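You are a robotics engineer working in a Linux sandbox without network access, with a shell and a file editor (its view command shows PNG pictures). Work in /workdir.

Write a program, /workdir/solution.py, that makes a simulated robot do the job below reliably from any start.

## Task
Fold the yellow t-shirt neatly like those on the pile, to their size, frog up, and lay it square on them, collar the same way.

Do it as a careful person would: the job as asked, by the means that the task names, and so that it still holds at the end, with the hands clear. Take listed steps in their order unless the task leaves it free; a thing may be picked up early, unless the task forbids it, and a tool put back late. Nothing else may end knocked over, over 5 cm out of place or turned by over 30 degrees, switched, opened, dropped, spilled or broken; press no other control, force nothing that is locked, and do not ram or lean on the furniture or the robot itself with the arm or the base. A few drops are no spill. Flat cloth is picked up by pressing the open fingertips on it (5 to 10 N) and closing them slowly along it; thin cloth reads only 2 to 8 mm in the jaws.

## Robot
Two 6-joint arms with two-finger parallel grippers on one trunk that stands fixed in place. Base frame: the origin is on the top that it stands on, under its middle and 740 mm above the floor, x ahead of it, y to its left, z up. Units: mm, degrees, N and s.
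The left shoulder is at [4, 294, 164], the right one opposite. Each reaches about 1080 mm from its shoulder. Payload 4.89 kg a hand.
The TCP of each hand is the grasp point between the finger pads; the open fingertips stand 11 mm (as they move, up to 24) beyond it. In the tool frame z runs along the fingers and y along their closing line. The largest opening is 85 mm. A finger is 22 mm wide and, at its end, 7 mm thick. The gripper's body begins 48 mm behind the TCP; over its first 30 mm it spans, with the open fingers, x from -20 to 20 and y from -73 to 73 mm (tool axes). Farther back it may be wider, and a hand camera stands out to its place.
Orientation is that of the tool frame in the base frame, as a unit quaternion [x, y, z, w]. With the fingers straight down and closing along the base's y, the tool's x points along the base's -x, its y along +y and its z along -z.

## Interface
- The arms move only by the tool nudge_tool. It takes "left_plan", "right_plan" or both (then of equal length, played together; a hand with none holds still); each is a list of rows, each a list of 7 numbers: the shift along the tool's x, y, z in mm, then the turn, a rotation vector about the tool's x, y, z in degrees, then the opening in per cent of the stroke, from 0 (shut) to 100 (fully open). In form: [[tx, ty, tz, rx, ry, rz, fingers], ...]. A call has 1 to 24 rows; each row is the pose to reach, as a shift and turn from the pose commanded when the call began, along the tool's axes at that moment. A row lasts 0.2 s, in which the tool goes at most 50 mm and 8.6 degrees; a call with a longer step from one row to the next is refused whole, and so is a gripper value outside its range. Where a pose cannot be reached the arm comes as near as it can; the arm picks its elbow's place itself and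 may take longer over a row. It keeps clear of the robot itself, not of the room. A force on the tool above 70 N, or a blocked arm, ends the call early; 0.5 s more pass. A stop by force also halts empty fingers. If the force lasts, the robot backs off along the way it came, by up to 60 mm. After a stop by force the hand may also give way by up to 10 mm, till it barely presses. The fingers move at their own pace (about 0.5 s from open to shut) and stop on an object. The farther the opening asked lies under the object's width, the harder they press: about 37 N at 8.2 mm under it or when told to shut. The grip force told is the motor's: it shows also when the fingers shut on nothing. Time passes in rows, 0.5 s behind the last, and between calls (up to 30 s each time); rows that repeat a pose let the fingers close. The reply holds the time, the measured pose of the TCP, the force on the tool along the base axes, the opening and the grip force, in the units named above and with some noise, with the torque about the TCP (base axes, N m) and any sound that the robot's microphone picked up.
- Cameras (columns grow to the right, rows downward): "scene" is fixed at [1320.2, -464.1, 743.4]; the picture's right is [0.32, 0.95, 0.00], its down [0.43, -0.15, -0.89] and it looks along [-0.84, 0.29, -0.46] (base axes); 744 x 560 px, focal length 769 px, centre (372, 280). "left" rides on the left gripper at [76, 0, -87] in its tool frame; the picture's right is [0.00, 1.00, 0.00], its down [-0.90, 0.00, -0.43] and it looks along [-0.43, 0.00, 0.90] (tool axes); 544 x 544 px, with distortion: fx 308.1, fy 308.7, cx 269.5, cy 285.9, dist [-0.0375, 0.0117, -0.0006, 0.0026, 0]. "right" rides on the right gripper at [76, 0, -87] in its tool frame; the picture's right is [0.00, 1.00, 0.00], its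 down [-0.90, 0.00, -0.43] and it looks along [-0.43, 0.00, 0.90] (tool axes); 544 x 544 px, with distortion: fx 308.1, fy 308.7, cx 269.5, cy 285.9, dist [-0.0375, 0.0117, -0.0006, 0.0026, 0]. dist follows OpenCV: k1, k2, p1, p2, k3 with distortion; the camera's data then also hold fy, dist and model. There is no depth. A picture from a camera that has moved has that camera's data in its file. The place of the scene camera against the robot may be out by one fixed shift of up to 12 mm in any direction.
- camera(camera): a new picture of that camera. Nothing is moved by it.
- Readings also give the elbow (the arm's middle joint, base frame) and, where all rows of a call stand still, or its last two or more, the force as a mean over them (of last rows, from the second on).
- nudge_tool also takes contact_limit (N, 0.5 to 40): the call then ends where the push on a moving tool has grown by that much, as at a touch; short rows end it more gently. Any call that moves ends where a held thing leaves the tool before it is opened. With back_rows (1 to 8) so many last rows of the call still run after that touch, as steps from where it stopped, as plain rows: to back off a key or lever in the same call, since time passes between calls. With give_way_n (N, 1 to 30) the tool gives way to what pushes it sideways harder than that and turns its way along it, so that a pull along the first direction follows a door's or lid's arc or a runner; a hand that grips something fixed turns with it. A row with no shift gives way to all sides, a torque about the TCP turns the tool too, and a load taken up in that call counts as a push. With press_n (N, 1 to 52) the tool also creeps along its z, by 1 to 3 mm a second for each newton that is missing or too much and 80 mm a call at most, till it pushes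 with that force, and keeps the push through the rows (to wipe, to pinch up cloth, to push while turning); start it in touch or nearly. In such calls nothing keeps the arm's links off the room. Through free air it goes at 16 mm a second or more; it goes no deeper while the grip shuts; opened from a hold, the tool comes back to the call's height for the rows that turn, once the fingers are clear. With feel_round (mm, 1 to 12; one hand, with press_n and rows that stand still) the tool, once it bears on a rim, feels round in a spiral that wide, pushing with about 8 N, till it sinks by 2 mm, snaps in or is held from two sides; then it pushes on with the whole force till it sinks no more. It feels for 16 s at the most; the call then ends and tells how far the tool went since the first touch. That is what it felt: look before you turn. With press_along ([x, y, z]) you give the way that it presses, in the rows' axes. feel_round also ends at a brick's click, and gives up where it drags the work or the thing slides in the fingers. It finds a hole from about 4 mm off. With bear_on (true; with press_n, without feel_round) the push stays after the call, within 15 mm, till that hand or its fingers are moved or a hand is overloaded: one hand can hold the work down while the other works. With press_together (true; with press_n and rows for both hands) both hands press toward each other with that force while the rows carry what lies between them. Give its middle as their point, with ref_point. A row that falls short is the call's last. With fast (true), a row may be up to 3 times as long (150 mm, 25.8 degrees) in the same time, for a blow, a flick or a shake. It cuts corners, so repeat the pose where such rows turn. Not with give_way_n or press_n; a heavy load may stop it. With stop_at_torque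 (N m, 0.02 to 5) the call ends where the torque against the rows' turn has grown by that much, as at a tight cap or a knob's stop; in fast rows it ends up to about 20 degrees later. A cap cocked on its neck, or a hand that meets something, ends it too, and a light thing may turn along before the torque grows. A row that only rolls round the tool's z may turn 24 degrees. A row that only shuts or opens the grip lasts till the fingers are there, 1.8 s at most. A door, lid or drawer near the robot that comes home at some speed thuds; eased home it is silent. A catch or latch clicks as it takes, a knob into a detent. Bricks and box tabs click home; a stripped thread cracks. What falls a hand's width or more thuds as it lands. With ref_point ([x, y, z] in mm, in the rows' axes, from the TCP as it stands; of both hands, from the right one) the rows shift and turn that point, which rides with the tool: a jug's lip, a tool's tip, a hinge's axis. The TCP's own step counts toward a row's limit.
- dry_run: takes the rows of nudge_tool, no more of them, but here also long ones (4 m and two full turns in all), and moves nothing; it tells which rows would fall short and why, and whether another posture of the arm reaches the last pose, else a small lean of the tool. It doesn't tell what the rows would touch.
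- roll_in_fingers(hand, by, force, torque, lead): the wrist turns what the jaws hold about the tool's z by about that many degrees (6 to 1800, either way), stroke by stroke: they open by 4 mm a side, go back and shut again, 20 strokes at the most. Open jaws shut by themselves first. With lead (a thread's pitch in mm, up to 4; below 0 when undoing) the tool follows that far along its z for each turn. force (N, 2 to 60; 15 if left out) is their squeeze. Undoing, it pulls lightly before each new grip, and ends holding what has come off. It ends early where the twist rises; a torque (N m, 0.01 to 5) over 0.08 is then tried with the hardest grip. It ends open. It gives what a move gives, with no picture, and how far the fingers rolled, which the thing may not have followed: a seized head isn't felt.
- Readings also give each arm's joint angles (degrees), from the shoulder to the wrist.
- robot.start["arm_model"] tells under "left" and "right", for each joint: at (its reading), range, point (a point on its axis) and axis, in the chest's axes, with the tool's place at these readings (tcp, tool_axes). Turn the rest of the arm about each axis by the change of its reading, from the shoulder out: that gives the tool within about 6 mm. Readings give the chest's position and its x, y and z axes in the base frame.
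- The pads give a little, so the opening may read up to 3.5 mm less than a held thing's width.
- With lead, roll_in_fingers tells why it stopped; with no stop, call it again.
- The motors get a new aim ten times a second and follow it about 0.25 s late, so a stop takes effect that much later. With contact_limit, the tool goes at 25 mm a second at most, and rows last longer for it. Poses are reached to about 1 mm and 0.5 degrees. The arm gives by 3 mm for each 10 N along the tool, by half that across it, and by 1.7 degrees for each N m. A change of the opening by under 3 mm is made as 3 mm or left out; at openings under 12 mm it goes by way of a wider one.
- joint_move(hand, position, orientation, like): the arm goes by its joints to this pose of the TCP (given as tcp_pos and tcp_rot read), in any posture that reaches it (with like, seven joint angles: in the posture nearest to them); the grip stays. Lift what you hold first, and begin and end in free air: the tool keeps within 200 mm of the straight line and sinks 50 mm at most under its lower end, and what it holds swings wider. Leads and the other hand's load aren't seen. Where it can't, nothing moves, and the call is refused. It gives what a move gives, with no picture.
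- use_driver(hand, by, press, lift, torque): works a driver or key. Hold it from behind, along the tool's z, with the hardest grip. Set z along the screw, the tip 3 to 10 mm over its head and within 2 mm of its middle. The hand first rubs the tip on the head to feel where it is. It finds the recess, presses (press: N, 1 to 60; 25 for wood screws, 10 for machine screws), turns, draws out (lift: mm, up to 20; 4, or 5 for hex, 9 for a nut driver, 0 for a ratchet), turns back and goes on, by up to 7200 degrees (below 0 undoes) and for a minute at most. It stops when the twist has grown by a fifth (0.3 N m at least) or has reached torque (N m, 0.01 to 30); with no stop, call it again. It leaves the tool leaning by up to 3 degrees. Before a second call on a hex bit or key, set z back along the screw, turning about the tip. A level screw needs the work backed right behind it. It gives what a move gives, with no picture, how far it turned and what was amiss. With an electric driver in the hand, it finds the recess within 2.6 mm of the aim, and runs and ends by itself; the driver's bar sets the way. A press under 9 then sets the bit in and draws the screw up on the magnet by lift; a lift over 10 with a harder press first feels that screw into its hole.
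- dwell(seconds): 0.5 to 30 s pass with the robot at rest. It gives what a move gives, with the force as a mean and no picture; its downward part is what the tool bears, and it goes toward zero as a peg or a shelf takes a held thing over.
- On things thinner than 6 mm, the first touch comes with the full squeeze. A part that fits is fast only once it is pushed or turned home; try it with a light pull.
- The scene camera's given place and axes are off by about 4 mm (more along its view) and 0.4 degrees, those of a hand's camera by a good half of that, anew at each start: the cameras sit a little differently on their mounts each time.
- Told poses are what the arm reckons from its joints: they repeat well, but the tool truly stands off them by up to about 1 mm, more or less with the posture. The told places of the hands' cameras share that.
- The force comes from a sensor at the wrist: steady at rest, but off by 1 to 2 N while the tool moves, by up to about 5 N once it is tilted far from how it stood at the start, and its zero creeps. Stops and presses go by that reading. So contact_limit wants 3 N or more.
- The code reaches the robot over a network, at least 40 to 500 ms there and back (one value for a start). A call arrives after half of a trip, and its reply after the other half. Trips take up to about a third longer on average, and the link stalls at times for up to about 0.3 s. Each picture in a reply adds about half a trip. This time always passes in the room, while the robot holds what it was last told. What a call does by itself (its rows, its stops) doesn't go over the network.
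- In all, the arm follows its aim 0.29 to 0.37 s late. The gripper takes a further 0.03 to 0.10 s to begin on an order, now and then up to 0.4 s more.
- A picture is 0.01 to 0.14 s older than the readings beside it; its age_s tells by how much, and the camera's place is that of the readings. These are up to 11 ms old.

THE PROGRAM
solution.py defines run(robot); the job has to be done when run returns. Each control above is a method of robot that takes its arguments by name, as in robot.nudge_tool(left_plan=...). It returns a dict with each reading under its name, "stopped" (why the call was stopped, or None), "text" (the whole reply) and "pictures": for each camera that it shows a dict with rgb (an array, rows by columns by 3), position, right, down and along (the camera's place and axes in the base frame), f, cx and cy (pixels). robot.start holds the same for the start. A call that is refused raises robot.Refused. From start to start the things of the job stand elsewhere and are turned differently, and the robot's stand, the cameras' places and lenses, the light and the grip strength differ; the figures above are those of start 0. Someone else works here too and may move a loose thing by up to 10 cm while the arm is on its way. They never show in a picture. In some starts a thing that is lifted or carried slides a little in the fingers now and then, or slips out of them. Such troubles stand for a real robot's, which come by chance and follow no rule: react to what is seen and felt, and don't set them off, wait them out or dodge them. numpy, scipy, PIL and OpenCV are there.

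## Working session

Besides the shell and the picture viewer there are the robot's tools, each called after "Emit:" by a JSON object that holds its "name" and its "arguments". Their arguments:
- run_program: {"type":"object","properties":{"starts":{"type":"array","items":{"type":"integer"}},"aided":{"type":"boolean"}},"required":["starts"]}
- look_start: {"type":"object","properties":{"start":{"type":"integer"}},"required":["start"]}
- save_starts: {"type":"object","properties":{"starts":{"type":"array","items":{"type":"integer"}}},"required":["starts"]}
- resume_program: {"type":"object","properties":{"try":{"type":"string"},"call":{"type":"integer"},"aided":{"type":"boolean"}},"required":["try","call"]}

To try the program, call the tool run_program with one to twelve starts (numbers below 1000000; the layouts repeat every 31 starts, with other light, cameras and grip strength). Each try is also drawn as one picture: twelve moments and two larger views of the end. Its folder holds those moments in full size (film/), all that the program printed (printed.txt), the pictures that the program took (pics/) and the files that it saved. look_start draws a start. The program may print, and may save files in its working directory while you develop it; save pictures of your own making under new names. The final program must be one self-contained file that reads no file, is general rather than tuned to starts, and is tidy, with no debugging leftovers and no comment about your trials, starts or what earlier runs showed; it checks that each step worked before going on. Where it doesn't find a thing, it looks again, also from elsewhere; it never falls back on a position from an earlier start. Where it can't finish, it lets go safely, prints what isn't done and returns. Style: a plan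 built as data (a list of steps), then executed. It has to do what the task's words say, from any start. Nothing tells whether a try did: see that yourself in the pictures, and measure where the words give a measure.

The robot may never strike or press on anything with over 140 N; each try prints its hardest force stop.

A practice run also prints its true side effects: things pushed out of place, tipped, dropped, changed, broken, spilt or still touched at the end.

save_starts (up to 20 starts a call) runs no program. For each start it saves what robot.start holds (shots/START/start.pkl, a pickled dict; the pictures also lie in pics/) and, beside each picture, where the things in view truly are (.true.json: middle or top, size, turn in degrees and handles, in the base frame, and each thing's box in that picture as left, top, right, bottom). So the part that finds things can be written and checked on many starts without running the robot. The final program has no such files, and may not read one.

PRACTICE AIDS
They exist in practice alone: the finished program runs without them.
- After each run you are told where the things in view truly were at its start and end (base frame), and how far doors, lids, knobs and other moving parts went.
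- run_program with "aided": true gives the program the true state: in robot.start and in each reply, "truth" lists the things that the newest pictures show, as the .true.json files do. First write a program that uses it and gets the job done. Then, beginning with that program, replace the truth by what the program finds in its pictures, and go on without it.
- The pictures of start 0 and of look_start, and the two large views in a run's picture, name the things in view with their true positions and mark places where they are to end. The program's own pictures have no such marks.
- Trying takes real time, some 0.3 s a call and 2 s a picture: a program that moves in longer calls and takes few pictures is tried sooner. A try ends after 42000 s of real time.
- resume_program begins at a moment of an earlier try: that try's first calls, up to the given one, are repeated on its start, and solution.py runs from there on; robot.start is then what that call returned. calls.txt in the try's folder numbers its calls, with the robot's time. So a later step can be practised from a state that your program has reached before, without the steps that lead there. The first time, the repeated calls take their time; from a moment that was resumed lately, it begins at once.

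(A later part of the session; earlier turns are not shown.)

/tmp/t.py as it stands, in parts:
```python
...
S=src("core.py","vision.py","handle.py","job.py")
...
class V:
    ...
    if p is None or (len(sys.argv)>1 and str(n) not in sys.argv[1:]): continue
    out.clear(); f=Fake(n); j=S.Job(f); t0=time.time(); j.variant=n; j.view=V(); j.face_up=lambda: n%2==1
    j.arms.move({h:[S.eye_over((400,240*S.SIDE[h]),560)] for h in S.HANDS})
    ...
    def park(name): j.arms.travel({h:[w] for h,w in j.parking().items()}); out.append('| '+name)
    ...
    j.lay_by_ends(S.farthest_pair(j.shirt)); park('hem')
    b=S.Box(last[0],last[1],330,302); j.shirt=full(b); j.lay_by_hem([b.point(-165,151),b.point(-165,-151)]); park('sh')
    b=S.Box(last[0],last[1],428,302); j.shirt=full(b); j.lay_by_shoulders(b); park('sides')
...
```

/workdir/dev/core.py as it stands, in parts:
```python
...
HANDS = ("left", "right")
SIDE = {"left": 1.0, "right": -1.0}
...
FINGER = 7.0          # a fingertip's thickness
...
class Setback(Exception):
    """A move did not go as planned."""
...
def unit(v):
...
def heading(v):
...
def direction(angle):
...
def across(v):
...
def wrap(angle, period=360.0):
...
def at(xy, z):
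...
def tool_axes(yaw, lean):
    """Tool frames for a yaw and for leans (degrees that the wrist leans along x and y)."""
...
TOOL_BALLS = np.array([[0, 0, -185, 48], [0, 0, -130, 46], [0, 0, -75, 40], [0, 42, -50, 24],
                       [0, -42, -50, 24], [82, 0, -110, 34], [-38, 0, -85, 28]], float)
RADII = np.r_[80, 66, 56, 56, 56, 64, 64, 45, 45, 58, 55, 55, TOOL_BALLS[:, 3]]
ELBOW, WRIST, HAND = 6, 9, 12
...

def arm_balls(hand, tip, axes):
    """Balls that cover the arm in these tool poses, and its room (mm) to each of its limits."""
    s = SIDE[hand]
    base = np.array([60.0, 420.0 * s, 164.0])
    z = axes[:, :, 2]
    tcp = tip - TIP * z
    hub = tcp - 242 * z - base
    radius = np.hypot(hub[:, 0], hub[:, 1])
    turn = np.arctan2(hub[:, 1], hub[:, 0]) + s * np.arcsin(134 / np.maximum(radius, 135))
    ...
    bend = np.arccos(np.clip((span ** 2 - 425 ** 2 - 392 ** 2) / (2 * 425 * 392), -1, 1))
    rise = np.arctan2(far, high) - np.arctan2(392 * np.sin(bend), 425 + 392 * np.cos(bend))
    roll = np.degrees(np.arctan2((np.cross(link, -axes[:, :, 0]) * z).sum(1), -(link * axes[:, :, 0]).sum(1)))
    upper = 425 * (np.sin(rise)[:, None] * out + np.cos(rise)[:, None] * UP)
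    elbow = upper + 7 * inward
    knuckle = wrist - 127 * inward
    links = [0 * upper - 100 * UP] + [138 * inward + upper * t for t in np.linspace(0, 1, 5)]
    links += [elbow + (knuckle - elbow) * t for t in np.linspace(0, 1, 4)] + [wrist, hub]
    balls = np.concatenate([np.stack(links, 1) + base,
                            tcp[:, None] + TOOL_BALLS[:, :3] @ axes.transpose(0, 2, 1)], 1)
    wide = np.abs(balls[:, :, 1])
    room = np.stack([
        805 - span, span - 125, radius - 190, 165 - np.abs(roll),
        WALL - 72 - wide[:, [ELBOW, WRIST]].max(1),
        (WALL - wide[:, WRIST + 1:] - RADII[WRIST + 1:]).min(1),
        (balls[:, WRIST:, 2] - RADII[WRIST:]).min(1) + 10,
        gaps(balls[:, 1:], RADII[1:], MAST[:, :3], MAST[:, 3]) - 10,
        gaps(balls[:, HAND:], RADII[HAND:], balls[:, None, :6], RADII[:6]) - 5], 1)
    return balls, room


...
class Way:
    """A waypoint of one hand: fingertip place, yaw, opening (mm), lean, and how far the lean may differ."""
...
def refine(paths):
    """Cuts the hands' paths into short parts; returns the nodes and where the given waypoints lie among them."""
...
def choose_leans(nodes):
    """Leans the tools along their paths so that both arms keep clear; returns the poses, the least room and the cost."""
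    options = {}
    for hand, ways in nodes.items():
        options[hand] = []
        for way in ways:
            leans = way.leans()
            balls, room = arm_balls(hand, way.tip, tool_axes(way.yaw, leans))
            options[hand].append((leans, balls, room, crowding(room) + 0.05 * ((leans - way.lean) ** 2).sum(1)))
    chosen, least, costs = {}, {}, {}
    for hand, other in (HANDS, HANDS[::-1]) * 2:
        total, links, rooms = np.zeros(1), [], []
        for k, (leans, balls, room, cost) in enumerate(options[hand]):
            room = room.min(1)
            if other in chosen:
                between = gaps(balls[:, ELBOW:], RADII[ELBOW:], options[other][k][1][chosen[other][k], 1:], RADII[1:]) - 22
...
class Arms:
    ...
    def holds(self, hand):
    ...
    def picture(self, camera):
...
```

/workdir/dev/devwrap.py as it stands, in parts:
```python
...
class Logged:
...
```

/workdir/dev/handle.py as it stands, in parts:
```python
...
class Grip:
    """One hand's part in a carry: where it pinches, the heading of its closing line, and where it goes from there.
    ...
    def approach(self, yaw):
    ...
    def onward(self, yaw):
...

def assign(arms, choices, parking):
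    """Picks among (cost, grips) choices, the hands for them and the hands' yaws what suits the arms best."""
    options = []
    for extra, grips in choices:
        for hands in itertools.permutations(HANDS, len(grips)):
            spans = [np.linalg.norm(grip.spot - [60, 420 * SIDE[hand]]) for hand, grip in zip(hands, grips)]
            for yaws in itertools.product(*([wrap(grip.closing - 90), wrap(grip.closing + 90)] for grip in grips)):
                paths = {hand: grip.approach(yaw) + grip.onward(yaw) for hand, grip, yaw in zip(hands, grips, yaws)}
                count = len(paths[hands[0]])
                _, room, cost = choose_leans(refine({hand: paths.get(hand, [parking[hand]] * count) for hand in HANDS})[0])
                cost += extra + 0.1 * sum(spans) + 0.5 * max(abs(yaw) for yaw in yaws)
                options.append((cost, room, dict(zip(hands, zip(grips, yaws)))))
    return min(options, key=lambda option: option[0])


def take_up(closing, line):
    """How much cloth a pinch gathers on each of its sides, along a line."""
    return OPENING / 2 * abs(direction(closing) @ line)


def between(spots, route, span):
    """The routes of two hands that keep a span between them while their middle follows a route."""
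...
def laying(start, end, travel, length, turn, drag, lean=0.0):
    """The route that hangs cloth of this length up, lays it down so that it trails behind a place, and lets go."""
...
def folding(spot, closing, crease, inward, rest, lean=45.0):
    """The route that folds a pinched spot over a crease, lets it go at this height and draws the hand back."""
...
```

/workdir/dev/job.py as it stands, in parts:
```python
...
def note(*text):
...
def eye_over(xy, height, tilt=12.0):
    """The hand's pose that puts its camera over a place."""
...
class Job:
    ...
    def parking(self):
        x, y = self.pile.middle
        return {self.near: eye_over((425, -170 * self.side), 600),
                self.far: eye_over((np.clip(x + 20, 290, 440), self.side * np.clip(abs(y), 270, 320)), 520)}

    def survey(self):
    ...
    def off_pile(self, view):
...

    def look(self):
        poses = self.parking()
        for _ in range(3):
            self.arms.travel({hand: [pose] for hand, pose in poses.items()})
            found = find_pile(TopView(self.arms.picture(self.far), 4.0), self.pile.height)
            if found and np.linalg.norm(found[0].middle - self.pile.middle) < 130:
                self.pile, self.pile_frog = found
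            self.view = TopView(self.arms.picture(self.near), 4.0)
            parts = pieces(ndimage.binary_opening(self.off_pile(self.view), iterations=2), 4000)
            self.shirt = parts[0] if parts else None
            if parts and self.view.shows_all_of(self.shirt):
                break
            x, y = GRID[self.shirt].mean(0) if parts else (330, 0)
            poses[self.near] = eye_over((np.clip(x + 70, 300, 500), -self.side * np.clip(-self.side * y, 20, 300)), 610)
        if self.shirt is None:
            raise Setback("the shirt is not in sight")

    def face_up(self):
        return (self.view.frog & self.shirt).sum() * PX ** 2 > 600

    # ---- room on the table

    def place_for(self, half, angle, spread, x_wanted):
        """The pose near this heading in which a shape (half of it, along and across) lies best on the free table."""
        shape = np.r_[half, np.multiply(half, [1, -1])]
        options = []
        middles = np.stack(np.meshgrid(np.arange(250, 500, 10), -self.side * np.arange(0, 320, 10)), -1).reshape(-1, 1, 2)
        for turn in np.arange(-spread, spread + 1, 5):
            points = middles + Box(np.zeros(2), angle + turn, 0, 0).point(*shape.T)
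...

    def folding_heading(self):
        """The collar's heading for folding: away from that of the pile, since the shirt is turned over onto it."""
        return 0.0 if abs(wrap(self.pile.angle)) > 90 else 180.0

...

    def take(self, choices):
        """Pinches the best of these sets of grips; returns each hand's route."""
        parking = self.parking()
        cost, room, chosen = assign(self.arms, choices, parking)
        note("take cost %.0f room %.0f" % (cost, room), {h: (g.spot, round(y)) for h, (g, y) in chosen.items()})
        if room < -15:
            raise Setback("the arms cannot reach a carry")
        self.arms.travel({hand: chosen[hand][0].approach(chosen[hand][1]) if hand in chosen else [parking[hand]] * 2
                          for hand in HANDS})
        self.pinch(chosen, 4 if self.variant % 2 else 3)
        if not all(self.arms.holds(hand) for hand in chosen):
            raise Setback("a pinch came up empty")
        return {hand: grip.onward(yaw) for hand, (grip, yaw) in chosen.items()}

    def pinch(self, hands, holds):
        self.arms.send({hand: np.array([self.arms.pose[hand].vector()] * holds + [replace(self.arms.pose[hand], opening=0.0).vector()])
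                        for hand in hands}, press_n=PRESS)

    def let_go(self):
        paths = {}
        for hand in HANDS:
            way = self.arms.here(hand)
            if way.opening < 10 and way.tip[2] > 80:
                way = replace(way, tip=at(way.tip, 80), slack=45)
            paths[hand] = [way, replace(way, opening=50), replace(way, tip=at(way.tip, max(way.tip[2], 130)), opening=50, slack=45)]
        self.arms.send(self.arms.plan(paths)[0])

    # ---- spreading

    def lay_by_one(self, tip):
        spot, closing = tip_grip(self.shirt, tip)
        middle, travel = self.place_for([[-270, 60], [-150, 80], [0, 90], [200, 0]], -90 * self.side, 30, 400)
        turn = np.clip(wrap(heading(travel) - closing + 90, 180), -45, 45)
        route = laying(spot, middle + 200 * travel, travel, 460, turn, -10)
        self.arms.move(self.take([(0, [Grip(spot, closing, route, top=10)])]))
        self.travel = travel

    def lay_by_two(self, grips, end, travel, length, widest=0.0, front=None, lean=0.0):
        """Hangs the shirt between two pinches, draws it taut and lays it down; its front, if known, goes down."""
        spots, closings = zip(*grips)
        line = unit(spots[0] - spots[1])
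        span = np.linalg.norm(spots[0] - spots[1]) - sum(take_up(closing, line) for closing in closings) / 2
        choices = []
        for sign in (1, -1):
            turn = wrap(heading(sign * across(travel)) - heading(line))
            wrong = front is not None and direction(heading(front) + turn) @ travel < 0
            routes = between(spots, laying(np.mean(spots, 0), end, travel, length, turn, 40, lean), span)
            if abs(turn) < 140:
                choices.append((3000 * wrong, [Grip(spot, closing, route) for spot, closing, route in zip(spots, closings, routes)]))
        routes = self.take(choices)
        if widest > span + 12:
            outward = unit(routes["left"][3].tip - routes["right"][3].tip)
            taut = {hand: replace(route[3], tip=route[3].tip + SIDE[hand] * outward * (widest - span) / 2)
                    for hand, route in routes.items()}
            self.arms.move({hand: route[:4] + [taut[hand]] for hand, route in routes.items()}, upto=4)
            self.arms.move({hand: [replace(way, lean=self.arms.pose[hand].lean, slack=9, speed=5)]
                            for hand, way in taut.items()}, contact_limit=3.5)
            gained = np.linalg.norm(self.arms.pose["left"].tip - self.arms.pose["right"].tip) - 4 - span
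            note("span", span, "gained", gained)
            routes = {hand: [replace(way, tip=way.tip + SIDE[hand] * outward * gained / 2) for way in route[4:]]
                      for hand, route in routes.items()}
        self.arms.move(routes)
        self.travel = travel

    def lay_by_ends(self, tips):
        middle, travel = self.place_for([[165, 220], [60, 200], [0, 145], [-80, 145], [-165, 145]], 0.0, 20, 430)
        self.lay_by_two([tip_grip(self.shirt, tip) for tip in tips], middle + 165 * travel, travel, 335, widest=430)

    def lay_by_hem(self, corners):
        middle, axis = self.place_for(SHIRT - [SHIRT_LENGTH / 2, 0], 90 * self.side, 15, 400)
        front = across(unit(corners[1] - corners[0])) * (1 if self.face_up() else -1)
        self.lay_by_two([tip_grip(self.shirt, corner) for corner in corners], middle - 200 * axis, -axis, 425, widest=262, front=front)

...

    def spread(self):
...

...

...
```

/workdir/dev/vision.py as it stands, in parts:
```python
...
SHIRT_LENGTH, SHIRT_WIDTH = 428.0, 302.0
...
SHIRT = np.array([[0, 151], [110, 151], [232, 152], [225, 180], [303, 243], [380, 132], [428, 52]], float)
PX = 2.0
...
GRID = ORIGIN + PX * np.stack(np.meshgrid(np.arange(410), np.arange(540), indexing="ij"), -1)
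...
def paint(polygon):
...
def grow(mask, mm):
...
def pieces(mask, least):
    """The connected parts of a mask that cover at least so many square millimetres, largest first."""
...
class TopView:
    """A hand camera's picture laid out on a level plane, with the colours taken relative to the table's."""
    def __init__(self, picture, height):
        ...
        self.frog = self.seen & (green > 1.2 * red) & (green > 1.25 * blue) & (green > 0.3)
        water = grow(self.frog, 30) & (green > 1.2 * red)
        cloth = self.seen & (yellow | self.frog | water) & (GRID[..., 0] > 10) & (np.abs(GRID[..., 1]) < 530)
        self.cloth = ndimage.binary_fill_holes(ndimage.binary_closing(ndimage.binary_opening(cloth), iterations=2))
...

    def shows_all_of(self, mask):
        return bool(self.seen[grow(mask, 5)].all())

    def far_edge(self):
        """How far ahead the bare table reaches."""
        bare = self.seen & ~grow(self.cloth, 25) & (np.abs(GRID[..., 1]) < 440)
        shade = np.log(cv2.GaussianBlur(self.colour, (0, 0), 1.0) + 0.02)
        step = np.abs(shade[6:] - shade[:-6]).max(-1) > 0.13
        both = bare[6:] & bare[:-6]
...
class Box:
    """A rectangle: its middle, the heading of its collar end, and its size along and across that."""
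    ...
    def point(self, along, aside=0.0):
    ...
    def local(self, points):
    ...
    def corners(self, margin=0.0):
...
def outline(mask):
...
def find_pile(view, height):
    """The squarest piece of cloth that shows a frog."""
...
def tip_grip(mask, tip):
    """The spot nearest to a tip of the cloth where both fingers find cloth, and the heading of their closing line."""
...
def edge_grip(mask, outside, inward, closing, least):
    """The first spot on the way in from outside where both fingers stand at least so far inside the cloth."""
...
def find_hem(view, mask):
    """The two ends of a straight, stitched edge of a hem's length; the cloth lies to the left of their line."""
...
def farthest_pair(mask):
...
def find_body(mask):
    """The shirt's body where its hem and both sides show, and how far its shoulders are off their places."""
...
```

View /workdir/view/a.png

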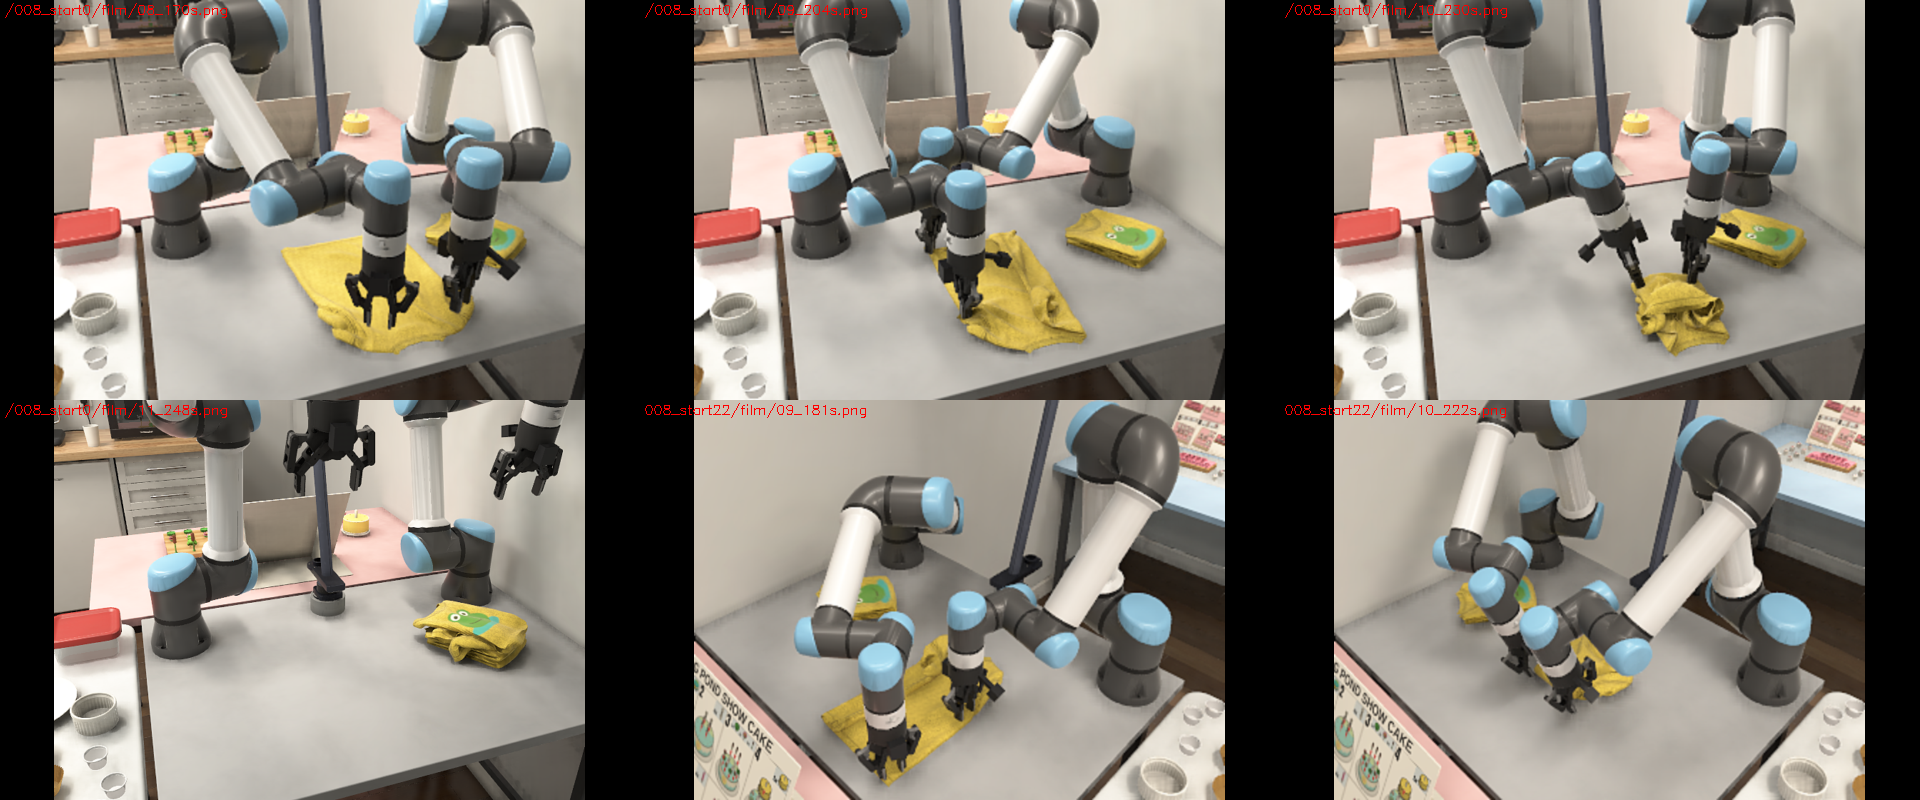

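```bash
cd /workdir && cp dev/job.py dev/job8.py && python3 - <<'E'
p='dev/core.py'; s=open(p).read()
s=s.replace('''[0, -42, -50, 24], [82, 0, -110, 34], [-38, 0, -85, 28]], float)
RADII = np.r_[80, 66, 56, 56, 56, 64, 64, 45, 45, 58, 55, 55, TOOL_BALLS[:, 3]]''','''[0, -42, -50, 24], [82, 0, -110, 34], [-38, 0, -85, 28], [0, 0, -260, 55]], float)
RADII = np.r_[80, 66, 56, 56, 56, 64, 64, 45, 45, 58, 55, 55, TOOL_BALLS[:, 3], 14, 14]''')
s=s.replace("def arm_balls(hand, tip, axes):","def arm_balls(hand, tip, axes, opening):")
s=s.replace('''    balls = np.concatenate([np.stack(links, 1) + base,
                            tcp[:, None] + TOOL_BALLS[:, :3] @ axes.transpose(0, 2, 1)], 1)''','''    tool = np.r_[TOOL_BALLS[:, :3], [[0, sign * (opening / 2 + FINGER), 0] for sign in (1, -1)]]
    balls = np.concatenate([np.stack(links, 1) + base, tcp[:, None] + tool @ axes.transpose(0, 2, 1)], 1)''')
s=s.replace("span - 125,","span - 168,").replace("(balls[:, WRIST:, 2] - RADII[WRIST:]).min(1) + 10","(balls[:, WRIST:-2, 2] - RADII[WRIST:-2]).min(1) + 10")
s=s.replace("tool_axes(way.yaw, leans))","tool_axes(way.yaw, leans), way.opening)")
open(p,'w').write(s)

p='dev/vision.py'; s=open(p).read()
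s=s.replace('''        water = grow(self.frog, 30) & (green > 1.2 * red)
        cloth = self.seen & (yellow | self.frog | water)''','''        self.water = self.seen & (green > 1.25 * red) & (blue > 1.2 * red) & (green > 0.4) & grow(yellow, 25)
        cloth = self.seen & (yellow | self.frog | self.water | grow(self.frog, 30) & (green > 1.2 * red))''')
s=s.replace('''    def shows_all_of(self, mask):
        return bool(self.seen[grow(mask, 5)].all())
''','''    def shows_all_of(self, mask):
        return bool(self.seen[grow(mask, 5)].all())

    def add(self, other):
        """Fills in from another view what this one does not show."""
        for name in ("cloth", "frog", "water", "seen"):
            setattr(self, name, getattr(self, name) | getattr(other, name) & ~ndimage.binary_erosion(self.seen, iterations=3))
''')
open(p,'w').write(s)

p='dev/handle.py'; s=open(p).read()
s=s[:s.index("def assign")]+'''def assign(grips, parking, hands=HANDS):
    """Picks the hands for these grips, and their yaws, that suit the arms best."""
    options = []
    for order in itertools.permutations(hands, len(grips)):
        for yaws in itertools.product(*([wrap(grip.closing - 90), wrap(grip.closing + 90)] for grip in grips)):
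            paths = {hand: grip.approach(yaw) + grip.onward(yaw) for hand, grip, yaw in zip(order, grips, yaws)}
            count = len(paths[order[0]])
            _, room, cost = choose_leans(refine({hand: paths.get(hand, [parking[hand]] * count) for hand in HANDS})[0])
            options.append((cost + 0.5 * max(np.abs(yaws)), room, dict(zip(order, zip(grips, yaws)))))
    return min(options, key=lambda option: option[0])[1:]


'''+s[s.index("def take_up"):]
s=s[:s.index("def folding")]+'''def folding(spot, end, rest, lean=50.0, first=(0.0, 0.0)):
    """The route that folds a pinched spot over to a place, lets it go at this height and draws the hand back."""
    radius, inward = np.linalg.norm(end - spot) / 2, unit(end - spot)
    lean = inward * lean
    route = [Way(at(spot + inward * radius * far, radius * high + rest * far / 2 + 4), 0.0, 0.0, lean * part + np.multiply(first, 1 - part))
             for far, high, part in ((0.3, 0.7, 0.25), (1.0, 0.85, 0.6), (1.7, 0.5, 0.9))]
    return route + [Way(at(end, rest), 0.0, 0.0, lean), Way(at(end, rest), 0.0, 24.0, lean),
                    Way(at(end + inward * 30, rest + 20), 0.0, 24.0, lean), Way(at(end + inward * 30, rest + 75), 0.0, 24.0)]
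'''
open(p,'w').write(s)

p='dev/job.py'; s=open(p).read()
s=s.replace("eye_over((425, -170 * self.side), 600)","eye_over((440, -150 * self.side), 665)")
s=s[:s.index("    def look(self)")]+'''    def look(self):
        poses = self.parking()
        self.arms.travel({hand: [pose] for hand, pose in poses.items()})
        found = find_pile(TopView(self.arms.picture(self.far), 4.0), self.pile.height)
        if found and np.linalg.norm(found[0].middle - self.pile.middle) < 130:
            self.pile, self.pile_frog = found
        self.view = TopView(self.arms.picture(self.near), 4.0)
        for last in (False, False, True):
            parts = pieces(ndimage.binary_opening(self.off_pile(self.view), iterations=2), 4000)
            self.shirt = parts[0] if parts else None
            if last or parts and self.view.shows_all_of(self.shirt):
                break
            x, y = GRID[grow(self.shirt, 5) & ~self.view.seen].mean(0) if parts else (250, 0)
            eye = np.clip(x + 60, 280, 620), -self.side * np.clip(-self.side * y, 0, 300)
            self.arms.travel({self.near: [eye_over(eye, 480)], self.far: [poses[self.far]]})
            self.view.add(TopView(self.arms.picture(self.near), 4.0))
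        if self.shirt is None:
            raise Setback("the shirt is not in sight")

    def shows(self, colour):
        return (colour & self.shirt).sum() * PX ** 2 > 150

'''+s[s.index("    # ---- room on the table"):]
s=s[:s.index("    def take(self")]+'''    def take(self, choices, hands=HANDS):
        """Pinches the first of these sets of grips that the arms have room for; returns each hand's route."""
        parking = self.parking()
        tried = []
        for grips in choices:
            tried.append(assign(grips, parking, hands))
            if tried[-1][0] > -3:
                break
        room, chosen = max(tried, key=lambda option: option[0], default=(-np.inf, {}))
        note("take %d room %.0f" % (len(tried), room), {h: (g.spot, round(y)) for h, (g, y) in chosen.items()})
        if room < -15:
            raise Setback("the arms cannot reach a carry")
        self.arms.travel({hand: chosen[hand][0].approach(chosen[hand][1]) if hand in chosen else [parking[hand]] * 2
                          for hand in HANDS})
        self.pinch(chosen, 3)
        if not all(self.arms.holds(hand) for hand in chosen):
            raise Setback("a pinch came up empty")
        return {hand: grip.onward(yaw) for hand, (grip, yaw) in chosen.items()}

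'''+s[s.index("    def pinch(self"):]
s=s[:s.index("    # ---- spreading")]+'''    # ---- spreading

    def lay_by_one(self, tip):
        spot, closing = tip_grip(self.shirt, tip)
        middle, travel = self.place_for([[-270, 60], [-150, 80], [0, 90], [200, 0]], -90 * self.side, 30, 400)
        turn = np.clip(wrap(heading(travel) - closing + 90, 180), -45, 45)
        route = laying(spot, middle + 200 * travel, travel, 460, turn, -10)
        self.arms.move(self.take([[Grip(spot, closing, route, top=10)]], [self.near]))

    def lay_by_two(self, grips, sites, length, widest):
        """Hangs the shirt between two pinches, draws it taut and lays it down at a site (end, travel, turn, lean)."""
        spots, closings = zip(*grips)
        line = unit(spots[0] - spots[1])
        span = np.linalg.norm(spots[0] - spots[1]) - sum(take_up(closing, line) for closing in closings) / 2
        routes = self.take([Grip(spot, closing, route) for spot, closing, route in zip(spots, closings, between(
            spots, laying(np.mean(spots, 0), end, travel, length, turn, 40, lean), span))] for end, travel, turn, lean in sites)
        if widest > span + 12:
            outward = unit(routes["left"][3].tip - routes["right"][3].tip)
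            taut = {hand: replace(route[3], tip=route[3].tip + SIDE[hand] * outward * (widest - span) / 2)
                    for hand, route in routes.items()}
            self.arms.move({hand: route[:4] + [taut[hand]] for hand, route in routes.items()}, upto=4)
            self.arms.move({hand: [replace(way, lean=self.arms.pose[hand].lean, slack=9, speed=5)]
                            for hand, way in taut.items()}, contact_limit=3.5)
            gained = np.linalg.norm(self.arms.pose["left"].tip - self.arms.pose["right"].tip) - 4 - span
            note("span", span, "gained", gained)
            routes = {hand: [replace(way, tip=way.tip + SIDE[hand] * outward * gained / 2) for way in route[4:]]
                      for hand, route in routes.items()}
        self.arms.move(routes)

    def lay_by_ends(self, tips):
        middle, travel = self.place_for([[165, 220], [60, 200], [0, 145], [-80, 145], [-165, 145]], 0.0, 20, 430)
        turn = wrap(heading(across(travel)) - heading(tips[0] - tips[1]), 180)
        sites = [(middle + 165 * travel, travel, turn, 0.0), (middle + 165 * travel, travel, wrap(turn + 180), 0.0)]
        self.lay_by_two([tip_grip(self.shirt, tip) for tip in tips], sites[:1 + (abs(turn) > 50)], 335, 430)

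    def lay_by_hem(self, corners):
        """Lays the shirt face down by its hem: with the collar as for folding, or else a quarter turn nearer to that."""
        axis = across(unit(corners[1] - corners[0]))
        short = ((outline(self.shirt) - corners[0]) @ axis).max() < 375
        face_up = self.shows(self.view.water) or short != self.shows(self.view.frog)
        note("face up", face_up)
        sites = []
        for collar, spread in ((self.folding_heading(), 25), (90 * self.side, 15), (-90 * self.side, 15)):
            middle, toward = self.place_for(SHIRT - [SHIRT_LENGTH / 2, 0], collar, spread, 400)
            turn = wrap(heading(toward) - heading(axis) + 180 * face_up)
            if abs(turn) < 135:
                sites.append((middle - 200 * toward, -toward, turn, 40.0 * face_up))
        self.lay_by_two([tip_grip(self.shirt, corner) for corner in corners], sites, 425, 255)

    def spread(self):
        """One more move toward a shirt that lies flat."""
        body, off = find_body(self.shirt)
        hem = find_hem(self.view, self.shirt)
        rim = outline(self.shirt)
        ends = farthest_pair(self.shirt)
        last = self.moves[-1] if self.moves else None
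        note("body", body, "off %.0f" % off, "hem", hem, "ends", ends, "area", self.shirt.sum() * PX ** 2)
        if body and body.length > 370 and off < 15:
            hem = [rim[(rim @ direction(body.angle + turn)).argmax()] for turn in (135, -135)]
        if hem:
            move = "hem", self.lay_by_hem, hem
        elif last == "ends":
            deepest = rim[((rim - ends[0]) @ across(unit(ends[1] - ends[0]))).__abs__().argmax()]
            move = "deepest", self.lay_by_ends, (deepest, rim[np.linalg.norm(rim - deepest, axis=1).argmax()])
        elif last not in (None, "deepest") and np.linalg.norm(ends[0] - ends[1]) > 320:
            move = "ends", self.lay_by_ends, ends
        else:
            move = "one", self.lay_by_one, rim[np.linalg.norm(rim - GRID[self.shirt].mean(0), axis=1).argmax()]
        name, action, where = move
        note("MOVE", name)
        self.moves.append(None)
        action(where)
        self.moves[-1] = name

    def lies_flat(self):
        body, off = find_body(self.shirt)
        if body is None or self.shows(self.view.frog) or abs(wrap(body.angle - self.folding_heading())) > 45:
            return False
        aside = body.local(outline(self.shirt))[:, 1]
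        note("flat?", body, "off %.1f" % off, "sleeves", aside.min(), aside.max())
        self.body = body
        return body.length > 405 and off < 12

    # ---- folding

    def fold_side(self, sign, tilt=0.0):
        body = self.body
        axis, inward = direction(body.angle), -sign * across(direction(body.angle))
        rim = outline(self.shirt)
        along, aside = body.local(rim).T
        diagonal = unit(axis + inward)
        corner = edge_grip(self.shirt, rim[(rim @ diagonal).argmin()], diagonal, heading(diagonal) + 90, 4.5)
        cuff = np.where(along > 40, sign * aside + 0.3 * along, 0).argmax()
        if sign * aside[cuff] > 210:
            sleeve = tip_grip(self.shirt, rim[cuff])
        else:
            sleeve = edge_grip(self.shirt, body.point(body.length / 2 - 115, sign * 260), inward, body.angle, 7.0)
        crease = body.point(0.0, sign * (self.pile.width / 2 + 3))
        grips = []
        for (spot, closing), loss in ((corner, 11.0), (sleeve, 22.0)):
            out = across(direction(closing))
            lean = -tilt * out * np.sign(out @ inward)
            end = spot + inward * (2 * (crease - spot) @ inward - loss)
            grips.append(Grip(spot, closing, folding(spot, end, 6.0, first=lean), top=5, lean=lean))
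        self.arms.move(self.take([grips]))

    def overhang(self, sign):
        """How far the shirt stands out beyond the line of this side's fold."""
        along, aside = self.body.local(outline(self.shirt)).T
        profile = [np.max(sign * aside[np.abs(along - a) < 10], initial=0) - self.pile.width / 2 for a in np.arange(-190, 200, 47)]
        note("profile", sign, np.array(profile))
        return max(profile)

    def fold_half(self):
        body = self.body
        axis = direction(body.angle)
        rim = outline(self.shirt)
        along = body.local(rim)[:, 0]
        crease = along.max() - 215
        grips = []
        for sign in (1, -1):
            diagonal = unit(axis - sign * across(axis))
            spot, closing = edge_grip(self.shirt, rim[(rim @ diagonal).argmin()], diagonal, heading(diagonal) + 90, 4.5)
            a, b = body.local(spot)
            grips.append(Grip(spot, closing, folding(spot, body.point(2 * crease - a - 28, b - sign * 5), 14.0), top=8))
        self.arms.move(self.take([grips]))

    def lay_on_pile(self, mode=0):
        body = self.body
        along, aside = body.local(outline(self.shirt)).T
        fold = np.median(along[(np.abs(aside) < 60) & (along < along.min() + 50)])
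        close = along < fold + 45
        sides, length = (aside[close].max(), aside[close].min()), along.max() - fold
        note("packet", fold, sides, length)
        out, travel = -direction(body.angle), -direction(self.pile.angle)
        turn = wrap(self.pile.angle - heading(out))
        inset, margin, slant, opening, tilt, top = [(12, 18, 0, 50.0, 25.0, 5), (12, 12, 45, 50.0, 25.0, 5), (10, 18, 0, 50.0, 45.0, 4)][mode]
        spots = [body.point(fold + inset, side - sign * margin) for side, sign in zip(sides, (1, -1))]
        closings = [heading(out) - sign * slant for sign in (1, -1)]
        z = self.pile.height
        first, end = self.pile.point(self.pile.length / 2 + 20), self.pile.point(8 - self.pile.length / 2)
        start, way = np.mean(spots, 0), np.linalg.norm(end - first)
        route = [Way(at(start, 45), 0.0, 0.0, out * tilt), Way(at(start - out * 60, 140), 0.0, 0.0, speed=30),
                 Way(at(start - out * 150, length + z + 35), 0.0, 0.0, speed=30),
                 Way(at((start - out * 150 + first) / 2, length + z + 40), turn / 2, 0.0, speed=36),
                 Way(at(first, length + z + 35), turn, 0.0, speed=30), Way(at(first + travel * 20, length + z), turn, 0.0, speed=20)]
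        route += [Way(at(first + travel * way * far, z + length * high + 6), turn, 0.0, travel * 45 * far, speed=30)
                  for far, high in ((0.35, 0.72), (0.75, 0.35))]
        route += [Way(at(end, z + 6), turn, 0.0, travel * 45, speed=20), Way(at(end, z + 4), turn, 30.0, travel * 45),
                  Way(at(end + travel * 35, z + 20), turn, 30.0, travel * 45), Way(at(end + travel * 35, z + 90), turn, 30.0)]
        routes = between(spots, route, np.linalg.norm(spots[0] - spots[1]))
        routes = self.take([[Grip(spot, closing, route, top, opening, direction(closing) * tilt)
                             for spot, closing, route in zip(spots, closings, routes)]])
        self.arms.move(routes, upto=3)
        self.arms.picture("scene")
        self.arms.move({hand: route[3:] for hand, route in routes.items()})
'''
open(p,'w').write(s)
E
cat > dev/rx.py <<'E'
def attempt(job,f,*a):
    try: f(*a); ok=True
    except Setback as e:
        note('setback',e); job.let_go(); ok=False
    job.look(); job.arms.picture('scene'); return ok
def finish(job,*a):
    try: job.lay_on_pile(*a)
    except Setback as e: note('setback',e); job.let_go()
    job.arms.travel({h:[w] for h,w in job.parking().items()})
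    for c in (job.far,job.near,'scene'): job.arms.picture(c)
E
cat > dev/r3.py <<'E'
def run(robot):
    note('wall',time.time())
    job=Job(Logged(robot))
    job.survey(); job.look(); v=int(job.edge>680)
    for k in range(2):
        attempt(job,job.spread)
        if job.lies_flat(): break
    for sign in (1,-1):
        note('STEP side',sign)
        attempt(job,job.fold_side,sign,35.*(sign>0)); job.overhang(sign)
    note('STEP half'); attempt(job,job.fold_half)
    note('STEP pile'); finish(job,v)
    note('wall',time.time())
E
python3 - <<'E'
s=open('/tmp/t.py').read()
s=s[:s.index("def take")]+'''oa=S.assign
def assign(*a):
    t=time.time(); r=oa(*a); out.append('r%.0f(%.1fs)'%(r[0],time.time()-t)); return r
S.assign=assign
'''+s[s.index("class V"):]
s=s.replace("j.face_up=lambda: n%2==1","j.view.water=j.view.frog=0; j.shows=lambda c: False")
s=s[:s.index("    b=S.Box(last[0],last[1],330")]+'''    def at_end(rows=None):
        a,b=[j.arms.pose[h].tip[:2] for h in S.HANDS]; return (a+b)/2, S.across(S.unit(a-b))
    b=S.Box(last[0],last[1],330,302)
    for k in range(3):
        j.shirt=full(b); j.shows=lambda c,u=(k==0 and n%2==1),k=k: (u if c==1 else (not u and k==0)); j.view.water=1
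        j.lay_by_hem([b.point(-b.length/2,151),b.point(-b.length/2,-151)]); m,t=at_end()
        t=t*np.sign(t@(np.array([400,-j.side*80])-m)); b=S.Box(m+t*215,S.heading(t),428,302); park('hem')
        if abs(S.wrap(b.angle-j.folding_heading()))<45: break
    out.append('SIDES %s %.0f'%(b.middle,b.angle))
    j.body=b; j.shirt=full(b); j.fold_side(1,35.); park(''); j.fold_side(-1,35.); park('half')
    j.shirt=S.paint(S.Box(b.middle,b.angle,420,180).corners()); j.fold_half(); park('pile')
    j.shirt=S.paint(S.Box(b.point(105.),b.angle,212,180).corners())
    try: j.lay_on_pile(n%3)
    except S.Setback as e: out.append(str(e))
    print(n,np.array(p),edge,'t=%.0f'%(f.o['t']),' '.join(o for o in out if not o.startswith(('span','strip','packet','take','face','place'))))
'''
open('/tmp/t.py','w').write(s)
E
(python3 /tmp/t.py 0 1 3 5 6 10 > /tmp/o1 2>&1 & python3 /tmp/t.py 15 18 21 22 26 27 > /tmp/o2 2>&1; wait); cat /tmp/o1 /tmp/o2 | cut -c1-330; grep -n "pic\|MOVE" runs/008_start27/log.txt | cut -c1-30 | head -16 | tr '\n' ' '
```

```text
0 [307 285 214] 645 t=118 | one r8(0.3s) | ends r8(1.2s) | hem r8(1.6s) | hem SIDES [400. -20.] 0 r23(0.5s) |  r13(0.4s) | half r11(0.7s) | pile r9(1.4s)
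1 [ 163 -189    1] 700 t=95 | one r-8(0.3s) ROOM -24 {} {'left': array([400., 215.,  70.])} | ends r11(1.5s) | hem r8(1.5s) | hem SIDES [410.  50.] 175 r16(0.5s) |  r20(0.5s) | half r10(0.7s) | pile r-20(1.4s) the arms cannot reach a carry
3 [342. 301. 160.] 645 t=136 | one r35(0.4s) | ends r11(1.4s) | hem r10(1.3s) | hem r17(1.8s) | hem SIDES [410. -30.] 0 r13(0.5s) |  r10(0.5s) | half r11(0.8s) | pile r10(1.6s)
5 [372. 277. 175.] 600 t=134 | one r8(0.3s) | ends r10(1.4s) | hem r6(1.1s) | hem r10(1.2s) | hem SIDES [370. -90.] -5 r17(0.3s) |  r13(0.3s) ROOM -24 {} {'left': array([ 163., -206.,    5.]), 'right': array([ 437., -314.,    5.])} | half r11(0.4s) | pile r6(1.0s)
6 [284 313 202] 645 t=117 | one r23(0.2s) | ends r11(1.1s) | hem r14(1.8s) | hem SIDES [400.   0.] -0 r28(0.5s) |  r28(0.4s) | half r11(0.6s) | pile r8(1.1s)
10 [424. 325. 199.] 645 t=113 | one r25(0.2s) | ends r10(1.0s) | hem r11(1.5s) | hem SIDES [400. -30.] -0 r11(0.6s) |  r27(0.5s) | half r11(0.8s) | pile r10(1.6s)
15 [ 285. -206.   27.] 700 t=112 | one r10(0.3s) | ends r13(1.2s) | hem r17(1.2s) | hem SIDES [370. 130.] 170 r17(0.4s) |  r8(0.4s) | half r5(0.7s) | pile r-8(1.5s) ROOM -8 {} {'right': array([199.,  87., 290.]), 'left': array([224., 229., 290.])} ROOM -8 {} {'right': array([ 200., -330.,  132.]), 'left': array([ 135., -201.,  1
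18 [415. 320. 193.] 645 t=113 | one r16(0.3s) | ends r9(1.5s) | hem r14(1.8s) | hem SIDES [410. -30.] -0 r12(0.5s) |  r12(0.5s) | half r11(0.7s) | pile r9(1.6s)
21 [ 286 -324  -31] 700 t=112 | one r14(0.3s) | ends r11(1.3s) | hem r9(1.2s) | hem SIDES [410.  40.] -180 r15(0.3s) |  r12(0.4s) | half r11(0.8s) | pile r-5(1.7s) ROOM -5 {} {'right': array([250., -32., 291.]), 'left': array([250., 112., 291.])} ROOM -5 {} {'right': array([ 136., -318.,  132.]), 'left': array([ 210., -194.,  13
22 [ 323 -313  -31] 700 t=133 | one r16(0.4s) | ends r9(1.5s) | hem r10(1.6s) | hem r10(1.3s) | hem SIDES [420.  70.] -180 r28(0.3s) |  r12(0.3s) | half r11(0.5s) | pile r3(1.0s)
26 [330. 169. 203.] 550 t=117 | one r9(0.2s) | ends r8(1.0s) | hem r9(1.2s) | hem SIDES [ 320. -130.] -10 r7(0.4s) |  r21(0.5s) ROOM -61 {} {'left': array([ 104., -228.,    5.]), 'right': array([ 367., -358.,    5.])} | half r-2(0.7s) ROOM -2 {} {'left': array([142., -24.,   8.]), 'right': array([ 118., -168.,    8.])} | pile r6
27 [417. 209. 167.] 700 t=132 | one r16(0.3s) | ends r9(0.9s) | hem r-1(1.0s) ROOM -1 {} {'left': array([ 528., -355.,   70.]), 'right': array([ 272., -355.,   70.])} | hem r12(1.4s) | hem SIDES [ 410. -100.] -10 r20(0.5s) |  r13(0.5s) | half r11(0.7s) | pile r11(1.6s)
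6:#2 pic left {"top_z": 73.0,  7:#3 pic right {"top_z": 73.0, 12:#5 pic left {"top_z": 73.0, 13:#6 pic right {"top_z": 73.0 15:MOVE one 30:#12 pic left {"top_z": 44.0 31:#13 pic right {"top_z": 44. 33:MOVE ends 55:#20 pic left {"top_z": 39.0 56:#21 pic right {"top_z": 39. 60:#23 pic left {"top_z": 39.0 61:#24 pic right {"top_z": 39. 63:MOVE hem 81:#30 pic left {"top_z": 35.0 82:#31 pic right {"top_z": 35. 84:MOVE shoulders 
```

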